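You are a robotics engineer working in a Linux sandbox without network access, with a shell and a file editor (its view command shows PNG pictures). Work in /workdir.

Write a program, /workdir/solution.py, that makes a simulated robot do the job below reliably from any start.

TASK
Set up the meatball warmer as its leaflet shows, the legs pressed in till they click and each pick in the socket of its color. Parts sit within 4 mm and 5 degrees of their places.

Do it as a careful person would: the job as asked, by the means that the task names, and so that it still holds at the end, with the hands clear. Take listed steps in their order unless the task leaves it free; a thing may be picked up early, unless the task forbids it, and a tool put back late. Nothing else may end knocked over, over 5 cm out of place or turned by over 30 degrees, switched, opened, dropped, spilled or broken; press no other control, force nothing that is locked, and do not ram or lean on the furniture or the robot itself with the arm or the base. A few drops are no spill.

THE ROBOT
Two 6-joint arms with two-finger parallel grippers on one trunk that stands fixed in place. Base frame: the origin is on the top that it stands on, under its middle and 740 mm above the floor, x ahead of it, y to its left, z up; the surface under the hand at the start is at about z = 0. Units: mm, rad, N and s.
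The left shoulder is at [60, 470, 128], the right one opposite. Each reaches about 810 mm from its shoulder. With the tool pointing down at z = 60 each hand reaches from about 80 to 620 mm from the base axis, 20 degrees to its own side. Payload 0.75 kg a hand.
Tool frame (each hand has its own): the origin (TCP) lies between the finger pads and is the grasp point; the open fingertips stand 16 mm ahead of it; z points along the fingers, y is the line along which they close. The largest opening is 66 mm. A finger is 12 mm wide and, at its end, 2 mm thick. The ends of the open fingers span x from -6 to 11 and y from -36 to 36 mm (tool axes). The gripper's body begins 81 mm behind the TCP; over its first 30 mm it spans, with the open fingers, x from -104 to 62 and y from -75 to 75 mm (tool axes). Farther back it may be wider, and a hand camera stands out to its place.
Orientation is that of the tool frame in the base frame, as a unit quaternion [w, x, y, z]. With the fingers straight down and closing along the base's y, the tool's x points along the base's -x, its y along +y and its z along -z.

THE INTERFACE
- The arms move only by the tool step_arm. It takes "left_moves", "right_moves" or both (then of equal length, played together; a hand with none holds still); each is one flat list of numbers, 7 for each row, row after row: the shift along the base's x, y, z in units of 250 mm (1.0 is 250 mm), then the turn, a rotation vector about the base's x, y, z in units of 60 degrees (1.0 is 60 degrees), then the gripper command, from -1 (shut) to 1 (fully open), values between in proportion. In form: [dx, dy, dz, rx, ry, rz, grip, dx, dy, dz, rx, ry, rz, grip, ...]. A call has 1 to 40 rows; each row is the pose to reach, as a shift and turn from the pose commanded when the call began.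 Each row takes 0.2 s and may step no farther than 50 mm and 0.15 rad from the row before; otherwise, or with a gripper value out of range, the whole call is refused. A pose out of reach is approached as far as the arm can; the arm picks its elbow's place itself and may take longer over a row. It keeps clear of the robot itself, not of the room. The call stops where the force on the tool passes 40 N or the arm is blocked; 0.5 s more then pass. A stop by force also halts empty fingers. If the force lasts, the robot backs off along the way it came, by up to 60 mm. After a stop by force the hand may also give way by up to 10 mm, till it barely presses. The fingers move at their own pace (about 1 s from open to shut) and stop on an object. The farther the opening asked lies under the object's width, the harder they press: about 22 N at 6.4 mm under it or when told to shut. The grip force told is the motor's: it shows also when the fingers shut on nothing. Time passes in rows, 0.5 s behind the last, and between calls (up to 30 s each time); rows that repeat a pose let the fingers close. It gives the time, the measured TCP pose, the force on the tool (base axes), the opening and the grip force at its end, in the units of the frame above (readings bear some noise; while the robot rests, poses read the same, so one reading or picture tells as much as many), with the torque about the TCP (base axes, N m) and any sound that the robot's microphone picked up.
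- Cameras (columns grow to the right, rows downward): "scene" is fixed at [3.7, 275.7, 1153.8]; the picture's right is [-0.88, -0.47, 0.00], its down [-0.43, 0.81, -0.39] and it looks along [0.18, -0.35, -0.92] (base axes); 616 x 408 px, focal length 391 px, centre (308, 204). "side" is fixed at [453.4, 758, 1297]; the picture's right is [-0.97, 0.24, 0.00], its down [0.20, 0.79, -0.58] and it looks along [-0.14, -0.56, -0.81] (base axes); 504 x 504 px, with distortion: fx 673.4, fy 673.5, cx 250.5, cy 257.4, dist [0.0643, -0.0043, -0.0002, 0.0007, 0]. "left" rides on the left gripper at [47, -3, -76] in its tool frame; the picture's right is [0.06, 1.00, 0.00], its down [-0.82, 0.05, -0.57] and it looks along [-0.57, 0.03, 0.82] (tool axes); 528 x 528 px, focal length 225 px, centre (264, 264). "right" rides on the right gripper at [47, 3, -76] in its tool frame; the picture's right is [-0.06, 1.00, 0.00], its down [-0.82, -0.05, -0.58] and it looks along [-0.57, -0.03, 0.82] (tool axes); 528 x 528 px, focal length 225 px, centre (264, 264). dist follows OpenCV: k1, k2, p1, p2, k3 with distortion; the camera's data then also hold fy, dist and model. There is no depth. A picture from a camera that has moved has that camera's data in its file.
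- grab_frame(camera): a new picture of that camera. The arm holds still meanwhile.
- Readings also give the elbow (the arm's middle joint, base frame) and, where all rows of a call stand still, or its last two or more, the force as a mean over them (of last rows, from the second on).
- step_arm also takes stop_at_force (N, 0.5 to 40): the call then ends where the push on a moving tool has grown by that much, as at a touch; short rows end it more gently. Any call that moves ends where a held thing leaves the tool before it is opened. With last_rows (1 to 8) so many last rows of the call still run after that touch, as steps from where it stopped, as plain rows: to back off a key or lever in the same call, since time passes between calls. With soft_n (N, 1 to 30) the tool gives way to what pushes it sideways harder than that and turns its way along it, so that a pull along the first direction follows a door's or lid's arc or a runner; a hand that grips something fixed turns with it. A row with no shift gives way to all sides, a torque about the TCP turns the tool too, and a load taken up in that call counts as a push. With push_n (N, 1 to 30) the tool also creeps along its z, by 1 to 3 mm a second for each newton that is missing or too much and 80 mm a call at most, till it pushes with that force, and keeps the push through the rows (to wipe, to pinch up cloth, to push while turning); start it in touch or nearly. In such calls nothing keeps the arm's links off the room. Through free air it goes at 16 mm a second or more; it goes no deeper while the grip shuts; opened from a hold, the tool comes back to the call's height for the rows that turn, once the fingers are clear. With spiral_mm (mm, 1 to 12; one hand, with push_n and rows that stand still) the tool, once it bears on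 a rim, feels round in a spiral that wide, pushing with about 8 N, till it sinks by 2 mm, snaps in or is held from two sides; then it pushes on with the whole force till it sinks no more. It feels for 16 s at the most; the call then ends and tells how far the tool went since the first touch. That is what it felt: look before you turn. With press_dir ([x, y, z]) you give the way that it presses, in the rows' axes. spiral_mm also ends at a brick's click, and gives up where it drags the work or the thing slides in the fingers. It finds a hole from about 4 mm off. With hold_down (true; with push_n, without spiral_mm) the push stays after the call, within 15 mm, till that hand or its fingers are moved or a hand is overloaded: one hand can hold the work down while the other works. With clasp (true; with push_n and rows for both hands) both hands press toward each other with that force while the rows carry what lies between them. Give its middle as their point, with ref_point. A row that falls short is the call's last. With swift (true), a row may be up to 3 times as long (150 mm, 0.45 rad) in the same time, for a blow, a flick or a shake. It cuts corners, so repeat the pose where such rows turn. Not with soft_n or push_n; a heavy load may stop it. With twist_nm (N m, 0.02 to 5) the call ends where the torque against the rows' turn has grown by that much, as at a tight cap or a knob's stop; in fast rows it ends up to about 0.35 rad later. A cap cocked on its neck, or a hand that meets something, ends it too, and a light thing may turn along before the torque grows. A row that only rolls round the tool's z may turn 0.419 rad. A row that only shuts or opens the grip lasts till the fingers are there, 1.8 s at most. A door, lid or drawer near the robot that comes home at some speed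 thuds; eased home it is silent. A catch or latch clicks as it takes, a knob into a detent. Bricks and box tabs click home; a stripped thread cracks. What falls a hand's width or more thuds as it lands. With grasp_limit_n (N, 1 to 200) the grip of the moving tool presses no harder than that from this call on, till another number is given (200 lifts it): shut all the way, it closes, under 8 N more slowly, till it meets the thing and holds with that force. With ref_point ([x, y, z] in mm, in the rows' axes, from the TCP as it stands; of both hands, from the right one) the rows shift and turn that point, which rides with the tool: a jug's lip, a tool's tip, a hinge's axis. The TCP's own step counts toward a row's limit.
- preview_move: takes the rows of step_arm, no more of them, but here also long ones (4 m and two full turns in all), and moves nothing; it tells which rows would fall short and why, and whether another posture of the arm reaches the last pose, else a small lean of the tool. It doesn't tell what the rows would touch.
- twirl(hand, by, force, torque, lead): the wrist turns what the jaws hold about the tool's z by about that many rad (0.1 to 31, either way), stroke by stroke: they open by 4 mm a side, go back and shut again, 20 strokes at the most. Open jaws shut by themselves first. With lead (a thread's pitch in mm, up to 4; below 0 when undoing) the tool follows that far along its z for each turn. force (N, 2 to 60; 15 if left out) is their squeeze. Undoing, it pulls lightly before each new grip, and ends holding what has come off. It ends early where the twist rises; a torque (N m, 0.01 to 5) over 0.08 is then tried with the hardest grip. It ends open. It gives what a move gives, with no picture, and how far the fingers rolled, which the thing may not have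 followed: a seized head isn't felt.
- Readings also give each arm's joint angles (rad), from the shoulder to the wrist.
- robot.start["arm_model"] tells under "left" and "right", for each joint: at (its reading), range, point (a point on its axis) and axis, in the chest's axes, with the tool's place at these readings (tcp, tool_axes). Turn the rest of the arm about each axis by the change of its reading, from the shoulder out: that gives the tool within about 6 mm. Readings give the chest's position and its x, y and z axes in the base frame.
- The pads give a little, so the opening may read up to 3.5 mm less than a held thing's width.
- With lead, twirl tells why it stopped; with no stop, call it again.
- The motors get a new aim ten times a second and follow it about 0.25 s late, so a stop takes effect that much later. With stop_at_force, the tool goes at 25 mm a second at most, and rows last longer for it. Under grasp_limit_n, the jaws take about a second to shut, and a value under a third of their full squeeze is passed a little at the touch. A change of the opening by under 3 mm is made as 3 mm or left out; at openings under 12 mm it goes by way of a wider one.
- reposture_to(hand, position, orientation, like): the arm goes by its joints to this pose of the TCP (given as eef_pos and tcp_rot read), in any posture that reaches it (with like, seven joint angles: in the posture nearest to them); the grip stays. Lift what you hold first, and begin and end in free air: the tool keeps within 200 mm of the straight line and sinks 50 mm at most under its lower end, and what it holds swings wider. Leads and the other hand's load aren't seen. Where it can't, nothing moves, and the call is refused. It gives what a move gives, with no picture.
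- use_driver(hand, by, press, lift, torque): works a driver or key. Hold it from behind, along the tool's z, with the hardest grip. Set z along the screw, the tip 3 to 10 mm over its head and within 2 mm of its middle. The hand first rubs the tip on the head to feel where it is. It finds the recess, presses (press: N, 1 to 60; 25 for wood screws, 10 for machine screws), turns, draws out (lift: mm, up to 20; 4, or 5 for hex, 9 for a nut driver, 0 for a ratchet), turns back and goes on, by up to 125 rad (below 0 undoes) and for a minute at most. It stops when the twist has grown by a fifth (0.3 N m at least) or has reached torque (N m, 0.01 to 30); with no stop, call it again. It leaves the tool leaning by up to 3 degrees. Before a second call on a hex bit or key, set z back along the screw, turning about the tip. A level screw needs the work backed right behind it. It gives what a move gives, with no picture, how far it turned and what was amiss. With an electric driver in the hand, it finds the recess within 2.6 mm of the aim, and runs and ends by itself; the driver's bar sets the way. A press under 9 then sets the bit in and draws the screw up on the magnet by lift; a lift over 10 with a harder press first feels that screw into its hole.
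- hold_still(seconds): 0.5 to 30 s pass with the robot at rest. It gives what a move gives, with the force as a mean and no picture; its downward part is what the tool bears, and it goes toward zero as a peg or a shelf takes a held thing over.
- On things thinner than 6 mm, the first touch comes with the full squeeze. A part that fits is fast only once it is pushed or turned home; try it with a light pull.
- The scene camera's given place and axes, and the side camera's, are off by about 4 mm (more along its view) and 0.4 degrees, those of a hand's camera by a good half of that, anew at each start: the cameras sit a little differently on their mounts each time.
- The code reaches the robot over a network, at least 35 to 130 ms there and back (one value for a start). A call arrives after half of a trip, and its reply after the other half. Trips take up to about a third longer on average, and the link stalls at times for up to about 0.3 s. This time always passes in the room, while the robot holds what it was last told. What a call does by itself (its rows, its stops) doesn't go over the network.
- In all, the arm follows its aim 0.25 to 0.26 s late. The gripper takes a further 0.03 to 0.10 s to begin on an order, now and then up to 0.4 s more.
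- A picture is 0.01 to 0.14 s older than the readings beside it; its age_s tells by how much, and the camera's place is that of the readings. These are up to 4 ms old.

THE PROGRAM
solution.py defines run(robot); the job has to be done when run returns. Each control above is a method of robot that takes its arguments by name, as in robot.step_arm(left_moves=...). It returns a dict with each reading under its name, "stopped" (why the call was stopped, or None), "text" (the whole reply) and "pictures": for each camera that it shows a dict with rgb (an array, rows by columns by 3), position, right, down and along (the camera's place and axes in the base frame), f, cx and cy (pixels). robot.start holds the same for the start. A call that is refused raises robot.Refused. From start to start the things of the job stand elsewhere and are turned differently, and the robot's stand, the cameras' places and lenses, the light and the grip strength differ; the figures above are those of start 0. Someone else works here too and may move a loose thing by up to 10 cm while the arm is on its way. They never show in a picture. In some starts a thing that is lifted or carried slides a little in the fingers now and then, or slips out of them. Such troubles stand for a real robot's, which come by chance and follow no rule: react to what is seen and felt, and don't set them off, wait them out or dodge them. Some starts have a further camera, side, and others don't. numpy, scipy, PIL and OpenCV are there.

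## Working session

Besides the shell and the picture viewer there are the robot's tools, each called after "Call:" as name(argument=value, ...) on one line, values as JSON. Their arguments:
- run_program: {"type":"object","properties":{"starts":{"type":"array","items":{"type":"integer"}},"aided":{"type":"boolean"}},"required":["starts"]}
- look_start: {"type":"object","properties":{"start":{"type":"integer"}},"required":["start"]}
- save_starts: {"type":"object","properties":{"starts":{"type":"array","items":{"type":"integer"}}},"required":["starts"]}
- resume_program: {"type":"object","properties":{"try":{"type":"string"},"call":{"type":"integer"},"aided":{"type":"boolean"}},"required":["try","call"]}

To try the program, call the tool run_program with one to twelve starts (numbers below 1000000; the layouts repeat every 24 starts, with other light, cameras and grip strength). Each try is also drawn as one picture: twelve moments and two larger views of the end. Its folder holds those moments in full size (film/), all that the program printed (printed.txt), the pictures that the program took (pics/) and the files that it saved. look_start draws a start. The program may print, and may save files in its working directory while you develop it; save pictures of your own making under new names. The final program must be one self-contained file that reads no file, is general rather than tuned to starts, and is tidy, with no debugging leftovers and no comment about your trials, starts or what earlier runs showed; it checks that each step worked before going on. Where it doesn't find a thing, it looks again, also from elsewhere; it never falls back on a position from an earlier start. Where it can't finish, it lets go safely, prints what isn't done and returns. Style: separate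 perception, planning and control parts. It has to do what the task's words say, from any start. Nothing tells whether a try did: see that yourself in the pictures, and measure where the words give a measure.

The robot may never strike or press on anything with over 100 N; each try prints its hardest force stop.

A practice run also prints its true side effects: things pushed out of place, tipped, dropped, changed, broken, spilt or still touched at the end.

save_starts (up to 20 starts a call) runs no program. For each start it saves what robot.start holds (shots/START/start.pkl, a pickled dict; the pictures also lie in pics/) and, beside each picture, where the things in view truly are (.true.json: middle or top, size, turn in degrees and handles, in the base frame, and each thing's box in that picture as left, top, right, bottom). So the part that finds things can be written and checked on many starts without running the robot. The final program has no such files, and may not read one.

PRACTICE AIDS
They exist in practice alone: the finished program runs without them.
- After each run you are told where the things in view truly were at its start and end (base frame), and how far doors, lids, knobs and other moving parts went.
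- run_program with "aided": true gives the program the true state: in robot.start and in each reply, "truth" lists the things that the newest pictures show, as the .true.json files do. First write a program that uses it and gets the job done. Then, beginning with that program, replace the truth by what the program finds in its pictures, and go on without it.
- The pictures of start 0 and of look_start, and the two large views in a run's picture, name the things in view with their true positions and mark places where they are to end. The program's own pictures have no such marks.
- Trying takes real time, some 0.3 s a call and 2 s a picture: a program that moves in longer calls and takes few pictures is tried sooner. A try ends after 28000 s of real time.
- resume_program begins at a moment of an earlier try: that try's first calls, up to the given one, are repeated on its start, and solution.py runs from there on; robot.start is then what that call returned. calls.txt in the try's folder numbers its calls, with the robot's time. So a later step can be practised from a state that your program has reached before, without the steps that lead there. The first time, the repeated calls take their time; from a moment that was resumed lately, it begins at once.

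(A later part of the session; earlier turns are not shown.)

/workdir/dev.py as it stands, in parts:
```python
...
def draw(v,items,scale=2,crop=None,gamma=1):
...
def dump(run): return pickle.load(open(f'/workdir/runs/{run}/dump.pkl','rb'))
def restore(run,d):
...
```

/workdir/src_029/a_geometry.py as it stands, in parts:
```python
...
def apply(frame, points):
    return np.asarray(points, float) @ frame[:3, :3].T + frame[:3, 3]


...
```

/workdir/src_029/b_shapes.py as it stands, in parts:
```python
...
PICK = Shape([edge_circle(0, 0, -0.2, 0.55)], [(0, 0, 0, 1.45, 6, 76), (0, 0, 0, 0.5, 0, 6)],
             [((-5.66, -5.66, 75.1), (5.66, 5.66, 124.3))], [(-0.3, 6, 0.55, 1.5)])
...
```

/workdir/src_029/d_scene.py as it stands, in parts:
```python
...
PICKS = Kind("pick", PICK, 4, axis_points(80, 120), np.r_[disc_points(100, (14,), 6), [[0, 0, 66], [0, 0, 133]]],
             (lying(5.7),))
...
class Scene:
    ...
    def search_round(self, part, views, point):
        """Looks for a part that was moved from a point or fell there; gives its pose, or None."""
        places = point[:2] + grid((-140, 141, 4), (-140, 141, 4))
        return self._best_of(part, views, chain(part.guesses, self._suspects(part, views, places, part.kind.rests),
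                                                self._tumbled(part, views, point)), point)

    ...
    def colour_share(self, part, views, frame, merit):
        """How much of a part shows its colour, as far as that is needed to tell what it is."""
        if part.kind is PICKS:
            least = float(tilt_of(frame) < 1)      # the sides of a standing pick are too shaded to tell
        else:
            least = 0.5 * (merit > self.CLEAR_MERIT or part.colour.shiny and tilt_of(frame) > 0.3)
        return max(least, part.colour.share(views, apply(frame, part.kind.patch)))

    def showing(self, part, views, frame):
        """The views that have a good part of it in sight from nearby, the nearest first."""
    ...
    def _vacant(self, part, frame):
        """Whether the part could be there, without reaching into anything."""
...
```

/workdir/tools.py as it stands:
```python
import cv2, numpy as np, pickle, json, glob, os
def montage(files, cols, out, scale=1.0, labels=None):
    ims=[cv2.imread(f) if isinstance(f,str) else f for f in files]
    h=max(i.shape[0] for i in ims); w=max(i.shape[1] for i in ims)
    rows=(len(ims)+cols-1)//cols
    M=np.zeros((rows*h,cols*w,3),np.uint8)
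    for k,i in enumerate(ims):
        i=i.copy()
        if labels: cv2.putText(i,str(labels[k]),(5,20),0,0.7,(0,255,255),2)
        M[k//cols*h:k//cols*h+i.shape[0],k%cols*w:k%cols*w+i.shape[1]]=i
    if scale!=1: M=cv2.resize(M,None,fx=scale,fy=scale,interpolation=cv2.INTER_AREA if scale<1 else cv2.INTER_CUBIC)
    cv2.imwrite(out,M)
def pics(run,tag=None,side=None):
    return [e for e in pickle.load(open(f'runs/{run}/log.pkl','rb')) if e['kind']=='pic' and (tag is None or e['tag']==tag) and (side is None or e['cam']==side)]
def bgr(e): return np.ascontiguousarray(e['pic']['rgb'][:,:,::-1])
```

```bash
cd /workdir; cat tmp/a4.py; cat dev.py | head -80; grep -n -i "trying again\|drop\|stopped" runs/029_start3111/trace.txt | cut -c1-190 | head -70
```

```text
import sys; sys.path.insert(0,'/workdir')
from dev import *
import time
CASES={'3102:327':(209.9,-190.8,7.3),'3102:339':(209.9,-190.8,7.3),'3103:435':(196,-203,11),'3104:552':(265.3,-137.4,27.3),'3105:342':(221.5,-211.4,14.2),'3104:333':(233.5,-279.8,17.3),'3101:403':(251.4,-208.4,21.9),'3101:494':(318,-194,7.3),'3105:473':(309.6,-224.8,17.3)}
ims=[]
for c in sys.argv[1:] or CASES:
    s,n=c.split(':'); run='028_start'+s; d=[e for e in dump(run) if e['n']==int(n) and isinstance(e['doubt'],str)][0]
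    sc,p,V=restore(run,d); p.frame=None; p.guesses=d['prior']; log=[]; o=sc.identify
    def idf(p,v,r):
        f,m=o(p,v,r); log.append((round(m,2),round(sc.colour_share(p,v,f,m),2),int(np.linalg.norm(apply(r,LEG.centre)-CASES[c])),int(np.linalg.norm(apply(f,LEG.centre)-CASES[c])))); return f,m
    sc.identify=idf; t=time.time(); f=sc.search_round(p,V,d['pivot'][0])
    print(c,'point',d['pivot'][0].round(),'miss',None if f is None else int(np.linalg.norm(apply(f,LEG.centre)-CASES[c])),int(time.time()-t),'s',' '.join('%.2f/%.2f/%d>%d'%l for l in log),flush=True)
    ims+=[draw(v,[(LEG,f if f is not None else pose())],1)[20:300,80:440] for v in V]
montage(ims,4,'tmp/m.png',1,['']*len(ims))
import glob, pickle, json, sys
exec(''.join(open(f).read() for f in sorted(glob.glob('/workdir/src/[a-e]_*.py'))))
from tools import montage, pics, bgr
np.set_printoptions(suppress=True,linewidth=200,precision=2)
def reading_pose(r,side):
    w,x,y,z=r[side+'_tcp_rot']; return pose(r[side+'_eef_pos'],Rotation.from_quat([x,y,z,w]).as_matrix())
def draw(v,items,scale=2,crop=None,gamma=1):
    im=cv2.resize((255*(np.clip(v.tone**2-8,0,255)[:,:,::-1]/255.)**gamma).astype(np.uint8),None,fx=scale,fy=scale,interpolation=cv2.INTER_CUBIC); allp=[]
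    for k,(sh,fr) in enumerate(items):
        S,px,n=v.outline(sh,fr); ok=v.sees(apply(fr,S[:,:3])); allp.append(px)
        for u,o in zip((px+.5)*scale-.5,ok):
            if o: cv2.circle(im,(int(round(u[0])),int(round(u[1]))),1,[(0,255,0),(255,0,255),(255,255,0)][k%3],-1)
    if crop:
        c=np.clip((allp[0].min(0)+allp[0].max(0))/2*scale,crop//2,np.array(im.shape[1::-1])-crop//2).astype(int); im=im[c[1]-crop//2:c[1]+crop//2,c[0]-crop//2:c[0]+crop//2]
    return im
def calibrate_old(run,guess):
    P=pics(run); given={}; mounts={}
    for side in ('left','right'):
        E=[e for e in P if e['cam']==side]
        given[side]=from_twist(np.mean([to_twist(inverse(reading_pose(e['r'],side))@camera_pose(e['pic'])) for e in E],0))
        V=[View(e['pic'],given[side]) for e in E if e['tag']=='board'][:3]
        f=track(V,finger_shape(66),np.eye(4),spread(3,0.02)); mounts[side]=inverse(f.frame)@given[side]
    cal=Calibration(guess,mounts)
    def view(e):
        side=e['cam']; q=solve_joints(side,camera_pose(e['pic'])@inverse(given[side])); v=View(e['pic'],cal.camera(side,q)); v.mask_fingers(cal.tool(side,q),e['r'][side+'_width']); v.q=q; return v
    B=[e for e in P if e['tag']=='board']; n=len(B)//2
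    for e in B[:8]+B[n:n+8]:
        v=view(e); f=track([v],BOARD,cal.board(),cal.board_uncertainty(e['cam'],v.q),4000)
        if f.score>.5: cal.add(e['cam'],v.q,inverse(v.camera)@f.frame,f.information)
        else: print('miss',f.score)
    return cal,view,P
def load(run):
    f=open(f'/workdir/runs/{run}/log.pkl','rb'); L=[]
    while f.peek(1): L.append(pickle.load(f))
    return L[0] if isinstance(L[0],list) else L
def unpack(r):
    r=dict(r)
    if r.get('pictures'): r['pictures']={k:dict(p,rgb=cv2.imdecode(p['rgb'],1)) for k,p in r['pictures'].items()}
    return r
def cmds(L,side):
    T=reading_pose(L[0][2],side); out=[]
    for n,(name,kw,r) in enumerate(L):
        if name=='step_arm' and side+'_moves' in kw and 'refused' not in r:
            R=np.reshape(kw[side+'_moves'],(-1,7)); x=R[-1]; T=pose(T[:3,3]+x[:3]*250,rotation(x[3:6]*60*DEG)@T[:3,:3])
            qj=np.array(r[side+'_joint angles'])[[0,1,3,4,5,6]]*(np.array([-1,1,1,-1,1,-1]) if side=='left' else 1)
            out.append((n,len(R),solve_joints(side,T),solve_joints(side,reading_pose(r,side)),qj))
    return out
def c8(k):
    D=pickle.load(open(f'/workdir/tmp/c8_{k}.pkl','rb')); cal=Calibration({}); cal.__dict__.update(D['cal'])
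    V={s:[cal.view(s,p[0],65.9) for p in D['P'][s]] for s in ('left','right')}
    for s in V:
        for v,p in zip(V[s],D['P'][s]): v.truth=p[2]
    return cal,V,D

_L={}
def dump(run): return pickle.load(open(f'/workdir/runs/{run}/dump.pkl','rb'))
def restore(run,d):
    if run not in _L: _L.clear(); _L[run]=load(run)
    class C:
        def board(s): return d['board']
    sc=Scene(C()); sc.trays=d['trays']; sc.holders=d.get('holders',[])
    for p,f in zip(sc.parts,d['frames']): p.frame=f
    V=[]
    for e in d['views']:
        v=View(unpack(_L[run][e['n']][2])['pictures'][e['side']],e['camera']); v.tool=e['tool']; v.grey=e['grey']; v.side=e['side']; v.mask_fingers(e['opening']); v.truth=_L[run][e['n']][2].get('truth'); V.append(v)
    p=sc.parts[d['index']]; sc._block(V,p)
    return sc,p,V
41: 149  224.7 DROPPING candle cup 7 25 [ 143.3 -260.4   84.9]
130: 295  460.0 DROPPING leg 7 19 [ 235.1 -188.7   77.3]
413: 918 2034.0 DROPPING pot 10 35 [409.9 264.6 173.5]
541:1135 2387.3 DROPPING yellow pick 5 86 [ 468.3 -322.8  115.7]
611:1265 2604.7 DROPPING red pick 5 51 [ 348.6 -321.1   82.4]
763:2090 4347.8 step_arm stopped in row 4 (right hand): the force on the tool passed its limit at 40 N (the readings are from after the stop); the commanded pose is now the measured one
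764:2090 4347.8 TROUBLE in grab the right arm was stopped (stopped in row 4 (right hand): the force on the tool passed its limit at 40 N (the readings are from after the stop); the commanded
765:2090 4347.8 TROUBLE in advance the right arm was stopped (stopped in row 4 (right hand): the force on the tool passed its limit at 40 N (the readings are from after the stop); the comman
775:2109 4383.1 step_arm stopped in row 4 (right hand): the force on the tool passed its limit at 40 N (the readings are from after the stop); the commanded pose is now the measured one
776:2109 4383.1 TROUBLE in grab the right arm was stopped (stopped in row 4 (right hand): the force on the tool passed its limit at 40 N (the readings are from after the stop); the commanded
777:2109 4383.1 TROUBLE in advance the right arm was stopped (stopped in row 4 (right hand): the force on the tool passed its limit at 40 N (the readings are from after the stop); the comman
```

```bash
cd /workdir; sed -n 600,640p runs/029_start3111/trace.txt | cut -c1-200; echo ...; sed -n 750,800p runs/029_start3111/trace.txt | cut -c1-200; cat runs/029_start3111/printed.txt | cut -c1-200 | uniq -c
```

```text
1251 2576.3       measure red pick 2 merit 0.69 moved [-0.6  0.9  0. ] [-0.3  0.  -0. ]
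1251 2576.3       colour 0.89
1251 2576.3 LOCATED red pick right [  20.3 -209.8   15.7] tilt [ -0.6 -57.3] yaw 80.82
1251 2576.3   plan right 6.35 grasp 7 to [92.5 18.6  5.7] [0.9 0.4 0. ] q [ 0.2  0.   2.3  0.4  0.8 -1.7]
1254 2591.1       measure red pick 3 merit 0.67 moved [ 0.1 -0.   0.4] [0.1 0.1 0.1]
1254 2591.1       measure red pick 1 merit 0.64 moved [ 0.  -0.1  0.2] [0.  0.4 0.3]
1258 2596.9     home_in 3 [-0.1  0.8  2.1] [-0.2  0.1 -0.1]
1261 2600.2   GRABBED red pick width 10.70 in hand [-0.2  0.  -0.5  0.2  0.1 -0.1]
1263 2602.0       measure red pick 1 merit 0.64 moved [0.1 0.9 0.3] [0.5 0.2 0.2]
1263 2602.0       measure red pick 1 merit 0.65 moved [0.1 1.  0.2] [0.6 0.2 0.6]
1263 2602.0     load [-1.1  0.2 -0.4  0.6 -0.1  0.3] width 10.70 q [ 0.2 -0.   2.3  0.4  0.8 -1.7]
1265 2604.7 DROPPING red pick 5 51 [ 348.6 -321.1   82.4]
1266 2605.8 TROUBLE in travel the red pick was let go for practice
1266 2605.8 TROUBLE in put the red pick was let go for practice
1266 2605.8 TROUBLE in advance the red pick was let go for practice
1270 2612.3   RECOVERED 4
1277 2623.2   SEARCH red pick 2 None
1283 2661.2   SEARCH red pick 2 None
1286 2695.0       register [ 0.3 -0.1 -0.1] [-0.1  0.1  0. ]
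1289 2697.4       register [ 0.2 -0.4  0.7] [-0.1  0.1  0.1]
1310 2721.3       register [ 0.1 -0.2  0.2] [-0.  0.  0.]
1313 2724.0       register [ 0.1 -0.2  0.2] [0.1 0.1 0.1]
1316 2727.1       register [ 0.4 -0.2  0.6] [-0.  0.  0.]
1319 2731.7       register [-0.3 -0.2  0.7] [ 0.1 -0.  -0. ]
1319 2731.7   SEARCH red pick 12 None
1351 2781.2       register [ 0.8 -0.1  0.2] [-0.2 -0.2  0.1]
1354 2783.9       register [0.5 0.6 0.5] [ 0.1 -0.1 -0. ]
1357 2788.7   SEARCH red pick 24 None
1357 2788.7 TROUBLE in locate the red pick is nowhere to be seen
1357 2788.7 TROUBLE in advance the red pick is nowhere to be seen
1357 2788.7   RECOVERED 0
1365 2812.9   SEARCH red pick 2 None
1371 2850.7   SEARCH red pick 2 None
1374 2884.4       register [ 0.3 -0.1 -0.1] [-0.1  0.   0.1]
1377 2887.0       register [ 0.5 -0.6  0.6] [-0.1  0.1  0.1]
1398 2910.8       register [ 0.1 -0.3  0.2] [-0.  0.  0.]
1401 2913.5       register [ 0.3 -0.4 -0.2] [0.1 0.1 0.2]
1404 2916.5       register [ 0.4 -0.1  0.3] [0. 0. 0.]
1407 2921.1       register [-0.1 -0.1  0.5] [ 0.  -0.  -0.1]
1407 2921.1   SEARCH red pick 12 None
1439 2970.1       register [ 0.9 -0.4  0.2] [-0.1 -0.1  0. ]
...
2073 4305.4   SEARCH red pick 24 None
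2073 4305.4 TROUBLE in locate the red pick is nowhere to be seen
2073 4305.4 TROUBLE in advance the red pick is nowhere to be seen
2073 4305.4   RECOVERED 0
2073 4305.4 TROUBLE in assemble the red pick does not get into its place
2081 4329.4       measure white pick 2 merit 0.70 moved [-6.4  2.8 -0. ] [ 2.9 -0.  -0. ]
2081 4329.4       colour 0.89
2081 4329.4 LOCATED white pick right [ -22.4 -208.4   15.7] tilt [ -3.5 -57.2] yaw -122.66
2081 4329.4   plan right 3.48 grasp 0 to [ 385.5 -166.    21.7] [0. 0. 1.] q [-0.1  0.1  2.5  1.   0.9  0.7]
2084 4339.5       measure white pick 3 merit 0.62 moved [ 0.4 -0.1 -0. ] [-0.3  0.2 -0. ]
2084 4339.5       measure white pick 1 merit 0.71 moved [ 0.8 -0.5  0.2] [ 0.6 -1.   0.8]
2088 4345.2     home_in 3 [1.  0.3 4.6] [-0.4  0.2 -0.8]
2089 4346.5       LAG 7.98 34.87
2090 4347.8 step_arm stopped in row 4 (right hand): the force on the tool passed its limit at 40 N (the readings are from after the stop); the commanded pose is now the measured one
2090 4347.8 TROUBLE in grab the right arm was stopped (stopped in row 4 (right hand): the force on the tool passed its limit at 40 N (the readings are from after the stop); the commanded pose is now t
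2090 4347.8 TROUBLE in advance the right arm was stopped (stopped in row 4 (right hand): the force on the tool passed its limit at 40 N (the readings are from after the stop); the commanded pose is no
2093 4353.5   RECOVERED 3
2100 4365.0       measure white pick 2 merit 0.69 moved [ 0.4 -0.1  0. ] [ 0.6 -0.2  0. ]
2100 4365.0       colour 0.89
2100 4365.0 LOCATED white pick right [ -21.3 -208.6   15.7] tilt [ -3.8 -57.2] yaw -131.06
2100 4365.0   plan right 4.06 grasp 1 to [ 385.5 -166.    21.7] [0. 0. 1.] q [-0.   0.   2.5  0.9  0.8  0.9]
2103 4375.0       measure white pick 3 merit 0.67 moved [0.2 0.1 0.4] [-0.3  0.2  0. ]
2103 4375.0       measure white pick 1 merit 0.72 moved [0.1 0.  0.6] [-0.1 -0.   0.5]
2107 4380.4     home_in 3 [0.2 0.6 4.1] [ 0.1  0.2 -0.1]
2108 4381.7       LAG 7.56 28.77
2109 4383.1 step_arm stopped in row 4 (right hand): the force on the tool passed its limit at 40 N (the readings are from after the stop); the commanded pose is now the measured one
2109 4383.1 TROUBLE in grab the right arm was stopped (stopped in row 4 (right hand): the force on the tool passed its limit at 40 N (the readings are from after the stop); the commanded pose is now t
2109 4383.1 TROUBLE in advance the right arm was stopped (stopped in row 4 (right hand): the force on the tool passed its limit at 40 N (the readings are from after the stop); the commanded pose is no
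2112 4388.5   RECOVERED 3
2119 4399.8       measure white pick 2 merit 0.71 moved [ 1.1 -0.1 -0.4] [ 0.9 -0.2 -0. ]
2119 4399.8       colour 0.89
2119 4399.8 LOCATED white pick right [ -19.3 -208.7   15.7] tilt [ -4.5 -57.1] yaw -143.57
2119 4399.8   plan right 5.49 grasp 0 to [ 385.5 -166.    21.7] [0. 0. 1.] q [-0.1  0.1  2.5  1.   0.9  0.7]
2122 4410.1       measure white pick 3 merit 0.63 moved [0.5 0.1 0. ] [-0.3  0.3 -0.2]
2122 4410.1       measure white pick 1 merit 0.69 moved [ 0.8 -0.3  0.8] [ 0.5 -0.1  0. ]
2126 4415.9     home_in 3 [-0.4  0.1  1.5] [ 0.1  0.2 -0. ]
2128 4417.9       LAG 5.77 26.94
2129 4419.1   GRABBED white pick width 10.70 in hand [-0.5  0.6 -0.1  0.2 -0.3 -0.4]
2131 4420.9       measure white pick 1 merit 0.68 moved [0.  0.5 0.3] [ 0.1 -0.   0.1]
2131 4420.9       measure white pick 1 merit 0.69 moved [0.  0.5 0.5] [ 0.1 -0.   0.5]
2131 4420.9     load [ 0.1  0.5  0.1  0.  -0.4 -0.3] width 10.70 q [-0.1  0.   2.5  0.9  0.9  0.8]
2135 4437.0       register [ 0.1 -0.6 -0.2] [ 0.1  0.1 -0.2]
2135 4437.0       measure white pick 1 merit 0.59 moved [0.5 0.2 0.2] [-0.1 -0.1 -0.1]
2135 4437.0     load [-0.1  0.1  0.   0.1 -0.5 -0.3] width 10.70 q [ 0.5  0.   1.8  0.8  1.  -1.4]
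2138 4439.2       register [ 0.  -0.5 -0.2] [ 0.1  0.  -0.1]
2138 4439.2       measure white pick 1 merit 0.65 moved [ 0.1 -0.5 -0.1] [-0.   0.1 -0.1]
2138 4439.2       measure white pick 1 merit 0.65 moved [ 0.1 -0.6 -0.1] [-0.   0.  -0.3]
2138 4439.2     load [ 0.2 -0.  -0.3  0.2 -0.4 -0.2] width 10.70 q [ 0.5  0.1  1.9  0.8  0.9 -1.6]
2141 4442.7     home_in 3 [ 0.5 -0.1  2.1] [0.1 0.  0. ]
2148 4450.0     lower True 7 [0.9 1.3 0.3] F [ 1.2 -1.9  7.8]
2151 4455.4   PUT
      1 Trying again, as the candle cup was let go for practice.
      1 Trying again, as the leg was let go for practice.
      5 Trying again, as the leg is not seen clearly.
      1 Trying again, as the pot was let go for practice.
      1 Trying again, as the yellow pick was let go for practice.
      1 Trying again, as the red pick was let go for practice.
      9 Trying again, as the red pick is nowhere to be seen.
      1 FAILED the red pick does not get into its place
      2 Trying again, as the right arm was stopped (stopped in row 4 (right hand): the force on the tool passed its limit at 40 N (the readings are from after the stop); the commanded pose is now the measured
      1 Not done, as not in place: red pick.
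```

```bash
cd /workdir; cat > tmp/a5.py <<'E'
import sys; sys.path.insert(0,'/workdir')
from dev import *
D=dump(sys.argv[1])
for d in D:
    if isinstance(d['doubt'],str): print(d['n'],d['doubt'],d['index'],len(d['views']),None if d['pivot'] is None else np.round(d['pivot'][0]))
E
python3 tmp/a5.py 029_start3111; python3 tmp/a5.py 029_start3107; sed -n 48,90p hooks.py
```

```text
161 search 5 2 [ 131. -273.    6.]
307 search 7 2 [ 236. -186.   35.]
319 search 7 2 [ 236. -186.   35.]
331 search 7 2 [ 236. -186.   35.]
343 search 7 2 [ 236. -186.   35.]
355 search 7 2 [ 236. -186.   35.]
367 search 7 2 [ 236. -186.   35.]
379 search 7 2 [ 236. -186.   35.]
391 search 7 2 [ 236. -186.   35.]
403 search 7 2 [ 236. -186.   35.]
415 search 7 2 [ 236. -186.   35.]
427 search 7 2 [ 236. -186.   35.]
463 search 7 12 [[[ 1.  0.  0.  0.]
  [ 0.  1.  0.  0.]
  [ 0.  0.  1.  0.]
  [ 0.  0.  0.  1.]]

 [[ 0.  0.  1.  0.]
  [ 0.  1.  0.  0.]
  [-1.  0.  0.  7.]
  [ 0.  0.  0.  1.]]]
479 search 7 2 [ 236. -186.   35.]
515 search 7 12 [[[ 1.  0.  0.  0.]
  [ 0.  1.  0.  0.]
  [ 0.  0.  1.  0.]
  [ 0.  0.  0.  1.]]

 [[ 0.  0.  1.  0.]
  [ 0.  1.  0.  0.]
  [-1.  0.  0.  7.]
  [ 0.  0.  0.  1.]]]
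531 search 7 2 [ 236. -186.   35.]
543 search 7 2 [ 236. -186.   35.]
579 search 7 12 [[[ 1.  0.  0.  0.]
  [ 0.  1.  0.  0.]
  [ 0.  0.  1.  0.]
  [ 0.  0.  0.  1.]]

 [[ 0.  0.  1.  0.]
  [ 0.  1.  0.  0.]
  [-1.  0.  0.  7.]
  [ 0.  0.  0.  1.]]]
596 search 7 2 [ 236. -186.   35.]
608 search 7 2 [ 236. -186.   35.]
620 search 7 2 [ 236. -186.   35.]
656 search 7 12 [[[ 1.  0.  0.  0.]
  [ 0.  1.  0.  0.]
  [ 0.  0.  1.  0.]
  [ 0.  0.  0.  1.]]

 [[ 0.  0.  1.  0.]
  [ 0.  1.  0.  0.]
  [-1.  0.  0.  7.]
  [ 0.  0.  0.  1.]]]
672 search 7 2 [ 236. -186.   35.]
930 search 0 2 [415. 272.  44.]
1147 search 12 2 [ 469. -324.   17.]
1277 search 10 2 [ 349. -323.   16.]
1283 search 10 2 [ 349. -321.   16.]
1319 search 10 12 [[[ 0.  0.  1.  0.]
  [ 0.  1.  0.  0.]
  [-1.  0.  0.  6.]
  [ 0.  0.  0.  1.]]]
1357 search 10 24 [[[ 0.  0.  1.  0.]
  [ 0.  1.  0.  0.]
  [-1.  0.  0.  6.]
  [ 0.  0.  0.  1.]]]
1365 search 10 2 [ 349. -323.   16.]
1371 search 10 2 [ 349. -321.   16.]
1407 search 10 12 [[[ 0.  0.  1.  0.]
  [ 0.  1.  0.  0.]
  [-1.  0.  0.  6.]
  [ 0.  0.  0.  1.]]]
1445 search 10 24 [[[ 0.  0.  1.  0.]
  [ 0.  1.  0.  0.]
  [-1.  0.  0.  6.]
  [ 0.  0.  0.  1.]]]
1453 search 10 2 [ 349. -323.   16.]
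1465 search 10 2 [ 349. -323.   16.]
1471 search 10 2 [ 349. -321.   16.]
1507 search 10 12 [[[ 0.  0.  1.  0.]
  [ 0.  1.  0.  0.]
  [-1.  0.  0.  6.]
  [ 0.  0.  0.  1.]]]
1545 search 10 24 [[[ 0.  0.  1.  0.]
  [ 0.  1.  0.  0.]
  [-1.  0.  0.  6.]
  [ 0.  0.  0.  1.]]]
1553 search 10 2 [ 349. -323.   16.]
1559 search 10 2 [ 349. -321.   16.]
1595 search 10 12 [[[ 0.  0.  1.  0.]
  [ 0.  1.  0.  0.]
  [-1.  0.  0.  6.]
  [ 0.  0.  0.  1.]]]
1633 search 10 24 [[[ 0.  0.  1.  0.]
  [ 0.  1.  0.  0.]
  [-1.  0.  0.  6.]
  [ 0.  0.  0.  1.]]]
1641 search 10 2 [ 349. -323.   16.]
1647 search 10 2 [ 349. -321.   16.]
1683 search 10 12 [[[ 0.  0.  1.  0.]
  [ 0.  1.  0.  0.]
  [-1.  0.  0.  6.]
  [ 0.  0.  0.  1.]]]
1721 search 10 24 [[[ 0.  0.  1.  0.]
  [ 0.  1.  0.  0.]
  [-1.  0.  0.  6.]
  [ 0.  0.  0.  1.]]]
1729 search 10 2 [ 349. -323.   16.]
1735 search 10 2 [ 349. -321.   16.]
1771 search 10 12 [[[ 0.  0.  1.  0.]
  [ 0.  1.  0.  0.]
  [-1.  0.  0.  6.]
  [ 0.  0.  0.  1.]]]
1809 search 10 24 [[[ 0.  0.  1.  0.]
  [ 0.  1.  0.  0.]
  [-1.  0.  0.  6.]
  [ 0.  0.  0.  1.]]]
1817 search 10 2 [ 349. -323.   16.]
1823 search 10 2 [ 349. -321.   16.]
1859 search 10 12 [[[ 0.  0.  1.  0.]
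  [ 0.  1.  0.  0.]
  [-1.  0.  0.  6.]
  [ 0.  0.  0.  1.]]]
1897 search 10 24 [[[ 0.  0.  1.  0.]
  [ 0.  1.  0.  0.]
  [-1.  0.  0.  6.]
  [ 0.  0.  0.  1.]]]
1905 search 10 2 [ 349. -323.   16.]
1911 search 10 2 [ 349. -321.   16.]
1947 search 10 12 [[[ 0.  0.  1.  0.]
  [ 0.  1.  0.  0.]
  [-1.  0.  0.  6.]
  [ 0.  0.  0.  1.]]]
1985 search 10 24 [[[ 0.  0.  1.  0.]
  [ 0.  1.  0.  0.]
  [-1.  0.  0.  6.]
  [ 0.  0.  0.  1.]]]
1993 search 10 2 [ 349. -323.   16.]
1999 search 10 2 [ 349. -321.   16.]
2035 search 10 12 [[[ 0.  0.  1.  0.]
  [ 0.  1.  0.  0.]
  [-1.  0.  0.  6.]
  [ 0.  0.  0.  1.]]]
2073 search 10 24 [[[ 0.  0.  1.  0.]
  [ 0.  1.  0.  0.]
  [-1.  0.  0.  6.]
  [ 0.  0.  0.  1.]]]
126 search 3 2 [ 127. -242.    7.]
313 search 7 2 [ 248. -162.   35.]
325 search 7 2 [ 248. -162.   35.]
337 search 7 2 [ 248. -162.   35.]
349 search 7 2 [ 248. -162.   35.]
361 search 7 2 [ 248. -162.   35.]
373 search 7 2 [ 248. -162.   35.]
385 search 7 2 [ 248. -162.   35.]
397 search 7 2 [ 248. -162.   35.]
409 search 7 2 [ 248. -162.   35.]
421 search 7 2 [ 248. -162.   35.]
433 search 7 2 [ 248. -162.   35.]
445 search 7 2 [ 248. -162.   35.]
457 search 7 2 [ 248. -162.   35.]
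469 search 7 2 [ 248. -162.   35.]
481 search 7 2 [ 248. -162.   35.]
517 search 7 12 [[[ 1.  0.  0.  0.]
  [ 0.  1.  0.  0.]
  [ 0.  0.  1.  0.]
  [ 0.  0.  0.  1.]]

 [[ 0.  0.  1.  0.]
  [ 0.  1.  0.  0.]
  [-1.  0.  0.  7.]
  [ 0.  0.  0.  1.]]]
555 search 7 24 [[[ 1.  0.  0.  0.]
  [ 0.  1.  0.  0.]
  [ 0.  0.  1.  0.]
  [ 0.  0.  0.  1.]]

 [[ 0.  0.  1.  0.]
  [ 0.  1.  0.  0.]
  [-1.  0.  0.  7.]
  [ 0.  0.  0.  1.]]]
569 search 7 2 [ 248. -162.   35.]
581 search 7 2 [ 248. -162.   35.]
593 search 7 2 [ 248. -162.   35.]
629 search 7 12 [[[ 1.  0.  0.  0.]
  [ 0.  1.  0.  0.]
  [ 0.  0.  1.  0.]
  [ 0.  0.  0.  1.]]

 [[ 0.  0.  1.  0.]
  [ 0.  1.  0.  0.]
  [-1.  0.  0.  7.]
  [ 0.  0.  0.  1.]]]
667 search 7 24 [[[ 1.  0.  0.  0.]
  [ 0.  1.  0.  0.]
  [ 0.  0.  1.  0.]
  [ 0.  0.  0.  1.]]

 [[ 0.  0.  1.  0.]
  [ 0.  1.  0.  0.]
  [-1.  0.  0.  7.]
  [ 0.  0.  0.  1.]]]
675 search 7 2 [ 248. -162.   35.]
687 search 7 2 [ 248. -162.   35.]
699 search 7 2 [ 248. -162.   35.]
735 search 7 12 [[[ 1.  0.  0.  0.]
  [ 0.  1.  0.  0.]
  [ 0.  0.  1.  0.]
  [ 0.  0.  0.  1.]]

 [[ 0.  0.  1.  0.]
  [ 0.  1.  0.  0.]
  [-1.  0.  0.  7.]
  [ 0.  0.  0.  1.]]]
751 search 7 2 [ 248. -162.   35.]
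787 search 7 12 [[[ 1.  0.  0.  0.]
  [ 0.  1.  0.  0.]
  [ 0.  0.  1.  0.]
  [ 0.  0.  0.  1.]]

 [[ 0.  0.  1.  0.]
  [ 0.  1.  0.  0.]
  [-1.  0.  0.  7.]
  [ 0.  0.  0.  1.]]]
825 search 7 24 [[[ 1.  0.  0.  0.]
  [ 0.  1.  0.  0.]
  [ 0.  0.  1.  0.]
  [ 0.  0.  0.  1.]]

 [[ 0.  0.  1.  0.]
  [ 0.  1.  0.  0.]
  [-1.  0.  0.  7.]
  [ 0.  0.  0.  1.]]]
839 search 7 2 [ 248. -162.   35.]
875 search 7 12 [[[ 1.  0.  0.  0.]
  [ 0.  1.  0.  0.]
  [ 0.  0.  1.  0.]
  [ 0.  0.  0.  1.]]

 [[ 0.  0.  1.  0.]
  [ 0.  1.  0.  0.]
  [-1.  0.  0.  7.]
  [ 0.  0.  0.  1.]]]
913 search 7 24 [[[ 1.  0.  0.  0.]
  [ 0.  1.  0.  0.]
  [ 0.  0.  1.  0.]
  [ 0.  0.  0.  1.]]

 [[ 0.  0.  1.  0.]
  [ 0.  1.  0.  0.]
  [-1.  0.  0.  7.]
  [ 0.  0.  0.  1.]]]
927 search 7 2 [ 248. -162.   35.]
939 search 7 2 [ 248. -162.   35.]
975 search 7 12 [[[ 1.  0.  0.  0.]
  [ 0.  1.  0.  0.]
  [ 0.  0.  1.  0.]
  [ 0.  0.  0.  1.]]

 [[ 0.  0.  1.  0.]
  [ 0.  1.  0.  0.]
  [-1.  0.  0.  7.]
  [ 0.  0.  0.  1.]]]
987 search 7 2 [ 248. -162.   35.]
1023 search 7 12 [[[ 1.  0.  0.  0.]
  [ 0.  1.  0.  0.]
  [ 0.  0.  1.  0.]
  [ 0.  0.  0.  1.]]

 [[ 0.  0.  1.  0.]
  [ 0.  1.  0.  0.]
  [-1.  0.  0.  7.]
  [ 0.  0.  0.  1.]]]
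1039 search 7 2 [ 248. -162.   35.]
1075 search 7 12 [[[ 1.  0.  0.  0.]
  [ 0.  1.  0.  0.]
  [ 0.  0.  1.  0.]
  [ 0.  0.  0.  1.]]

 [[ 0.  0.  1.  0.]
  [ 0.  1.  0.  0.]
  [-1.  0.  0.  7.]
  [ 0.  0.  0.  1.]]]
1113 search 7 24 [[[ 1.  0.  0.  0.]
  [ 0.  1.  0.  0.]
  [ 0.  0.  1.  0.]
  [ 0.  0.  0.  1.]]

 [[ 0.  0.  1.  0.]
  [ 0.  1.  0.  0.]
  [-1.  0.  0.  7.]
  [ 0.  0.  0.  1.]]]
    return r
def _dump(s,p,V,f,d,pivot,r):
    _DUMP.append(dict(n=_NOW['n'],part=str(p),index=s.parts.index(p),prior=f,doubt=d,pivot=pivot,frame=r[0],merit=r[1],board=s.board,frames=[q.frame for q in s.parts],trays=s.trays,holders=s.holders,views=[dict(n=v.n,camera=v.camera,tool=v.tool,opening=v.opening,grey=v.grey,side=v.side,correction=v.correction) for v in V]))
Scene.measure=_measure
_v=Calibration.view
def _view(s,side,picture,opening):
    v=_v(s,side,picture,opening); v.n=_NOW['n']; v.opening=opening; return v
Calibration.view=_view

_STATES=[]
def _state(job,why,**more):
    c=job.calibration; L=job.load
    _STATES.append(dict(n=_NOW['n'],why=why,cal={k:v for k,v in c.__dict__.items() if k!='sightings'},trays=job.scene.trays,holders=job.scene.holders,frames=[q.frame for q in job.scene.parts],placed=[q.placed for q in job.scene.parts],
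        side=job.arm.side,readings={k:{a:b for a,b in v.reading.items() if a not in('pictures','truth')} for k,v in job.arms.items()},aims={k:v.aim for k,v in job.arms.items()},
        load=L and dict(index=job.scene.parts.index(L.part),grasp=L.grasp.__dict__,frame=L.frame,origin=L.origin),seats={job.scene.parts.index(p):s.__dict__ for p,s in job.seats.items()},**more))
_ji=Job.__init__
def _jinit(s,r): _ji(s,r); _NOW['job']=s
Job.__init__=_jinit
def _on_trouble(owner,name,more):
    f=getattr(owner,name)
    def g(*a,**k):
        try: return f(*a,**k)
        except Trouble as e:
            if len(_STATES)<60: _state(_NOW['job'],name+': '+str(e),**more(*a,**k))
            raise
    setattr(owner,name,g)
_on_trouble(Job,'travel',lambda s,e,rest=1,beyond=None:dict(ends=list(e),beyond=beyond))
_on_trouble(Planner,'plan',lambda s,p,*a:dict(index=s.scene.parts.index(p)))
```

```bash
cd /workdir; cat > tmp/a6.py <<'E'
import sys; sys.path.insert(0,'/workdir')
from dev import *
import time
run='029_start3111'; d=[e for e in dump(run) if e['n']==1277 and isinstance(e['doubt'],str)][0]
sc,p,V=restore(run,d); p.frame=None; p.guesses=d['prior']; o=sc.identify
for t in V[0].truth:
    if 'pick' in str(t.get('name','')): print({k:v for k,v in t.items() if k!='box'})
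for q in sc.parts:
    if q.kind is PICKS and q.frame is not None: print(q,q.centre,q.frame[:3,2])
def idf(p,v,r):
    f,m=o(p,v,r); print(round(m,2),round(sc.colour_share(p,v,f,m),2),apply(r,PICK.centre),r[:3,2],'->',apply(f,PICK.centre),f[:3,2],sc._vacant(p,f),len(sc.showing(p,V,f))); return f,m
sc.identify=idf; t=time.time(); f=sc.search_round(p,V,d['pivot'][0]); print(f)
ims=[draw(v,[(q.kind.shape,q.frame) for q in sc.parts if q.kind is PICKS and q.frame is not None],2)[40:600,160:880] for v in V]
montage(ims,2,'tmp/m.png',1,['']*len(ims))
E
python3 tmp/a6.py 2>&1 | cut -c1-220
```

```text
{'name': 'green pick', 'centre': [390.0, 67.0, 83.0], 'size': [12.0, 12.0, 125.0], 'yaw': 89.0, 'tilt': 3, 'foot_top_z': [21.0, 146.0]}
{'name': 'white pick', 'centre': [308.0, -321.0, 16.0], 'size': [12.0, 12.0, 125.0], 'yaw': -91.0, 'tilt': 90, 'foot_top_z': [10.0, 22.0]}
{'name': 'red pick', 'centre': [322.0, -315.0, 16.0], 'size': [12.0, 12.0, 125.0], 'yaw': -1.0, 'tilt': 90, 'foot_top_z': [10.0, 22.0]}
{'name': 'orange pick', 'centre': [389.0, -321.0, 16.0], 'size': [12.0, 12.0, 125.0], 'yaw': -96.0, 'tilt': 90, 'foot_top_z': [10.0, 22.0]}
{'name': 'blue pick', 'centre': [430.0, -322.0, 16.0], 'size': [12.0, 12.0, 125.0], 'yaw': -87.0, 'tilt': 90, 'foot_top_z': [10.0, 22.0]}
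{'name': 'yellow pick', 'centre': [335.0, 64.0, 84.0], 'size': [12.0, 12.0, 125.0], 'yaw': 90.0, 'tilt': 1, 'foot_top_z': [21.0, 146.0]}
orange pick [ 389.71 -323.87   15.7 ] [-0.01 -1.   -0.  ]
yellow pick [333.35  63.76  83.74] [ 0.03 -0.    1.  ]
green pick [388.41  66.5   83.85] [0.02 0.05 1.  ]
blue pick [ 429.43 -324.01   15.7 ] [-0.01 -1.    0.  ]
white pick [ 309.94 -323.59   15.7 ] [-0.01 -1.   -0.  ]
0.18 0.0 [ 349.41 -322.73   16.14] [-0.01 -1.   -0.  ] -> [ 346.67 -319.58   15.7 ] [ 0.47 -0.88 -0.  ] True 2
0.22 0.0 [ 349.04 -321.41   15.7 ] [-0.01 -1.   -0.  ] -> [ 342.67 -322.08   15.7 ] [ 0.41 -0.91  0.  ] True 2
0.8 0.0 [ 307.61 -314.17   15.7 ] [ 0.26 -0.97  0.  ] -> [ 304.99 -317.6     7.63] [-0.07 -0.99  0.14] True 2
0.55 0.8 [ 327.2  -387.29   15.7 ] [-0.26  0.97  0.  ] -> [ 315.35 -389.87   15.7 ] [ 0.03  1.   -0.  ] True 0
0.33 0.0 [ 307.61 -298.17   15.7 ] [ 0.26 -0.97  0.  ] -> [ 305.58 -290.24   15.7 ] [-0.01 -1.    0.  ] True 2
0.26 0.54 [ 327.2  -371.29   15.7 ] [-0.26  0.97  0.  ] -> [ 320.5  -369.59   15.7 ] [-0.19  0.98  0.  ] True 0
0.58 0.89 [ 313.41 -316.73   23.31] [ 0.02 -0.98  0.21] -> [ 316.82 -315.54   15.7 ] [-0.03 -1.    0.  ] True 0
0.66 0.89 [ 319.41 -322.73   23.99] [-0.23 -0.95  0.22] -> [ 317.59 -315.38   15.7 ] [-0.03 -1.   -0.  ] True 0
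0.64 0.0 [ 301.41 -328.73   23.99] [ 0.23 -0.95  0.22] -> [ 303.66 -321.15   15.7 ] [-0.05 -1.   -0.  ] True 2
0.59 0.89 [ 313.41 -334.73   24.2 ] [ 0.01 -0.98  0.21] -> [ 317.59 -315.96   15.7 ] [-0.05 -1.    0.  ] True 0
0.65 0.89 [ 325.41 -310.73   21.24] [-0.19 -0.97  0.17] -> [ 317.68 -315.35   15.7 ] [-0.04 -1.   -0.  ] True 0
None
```

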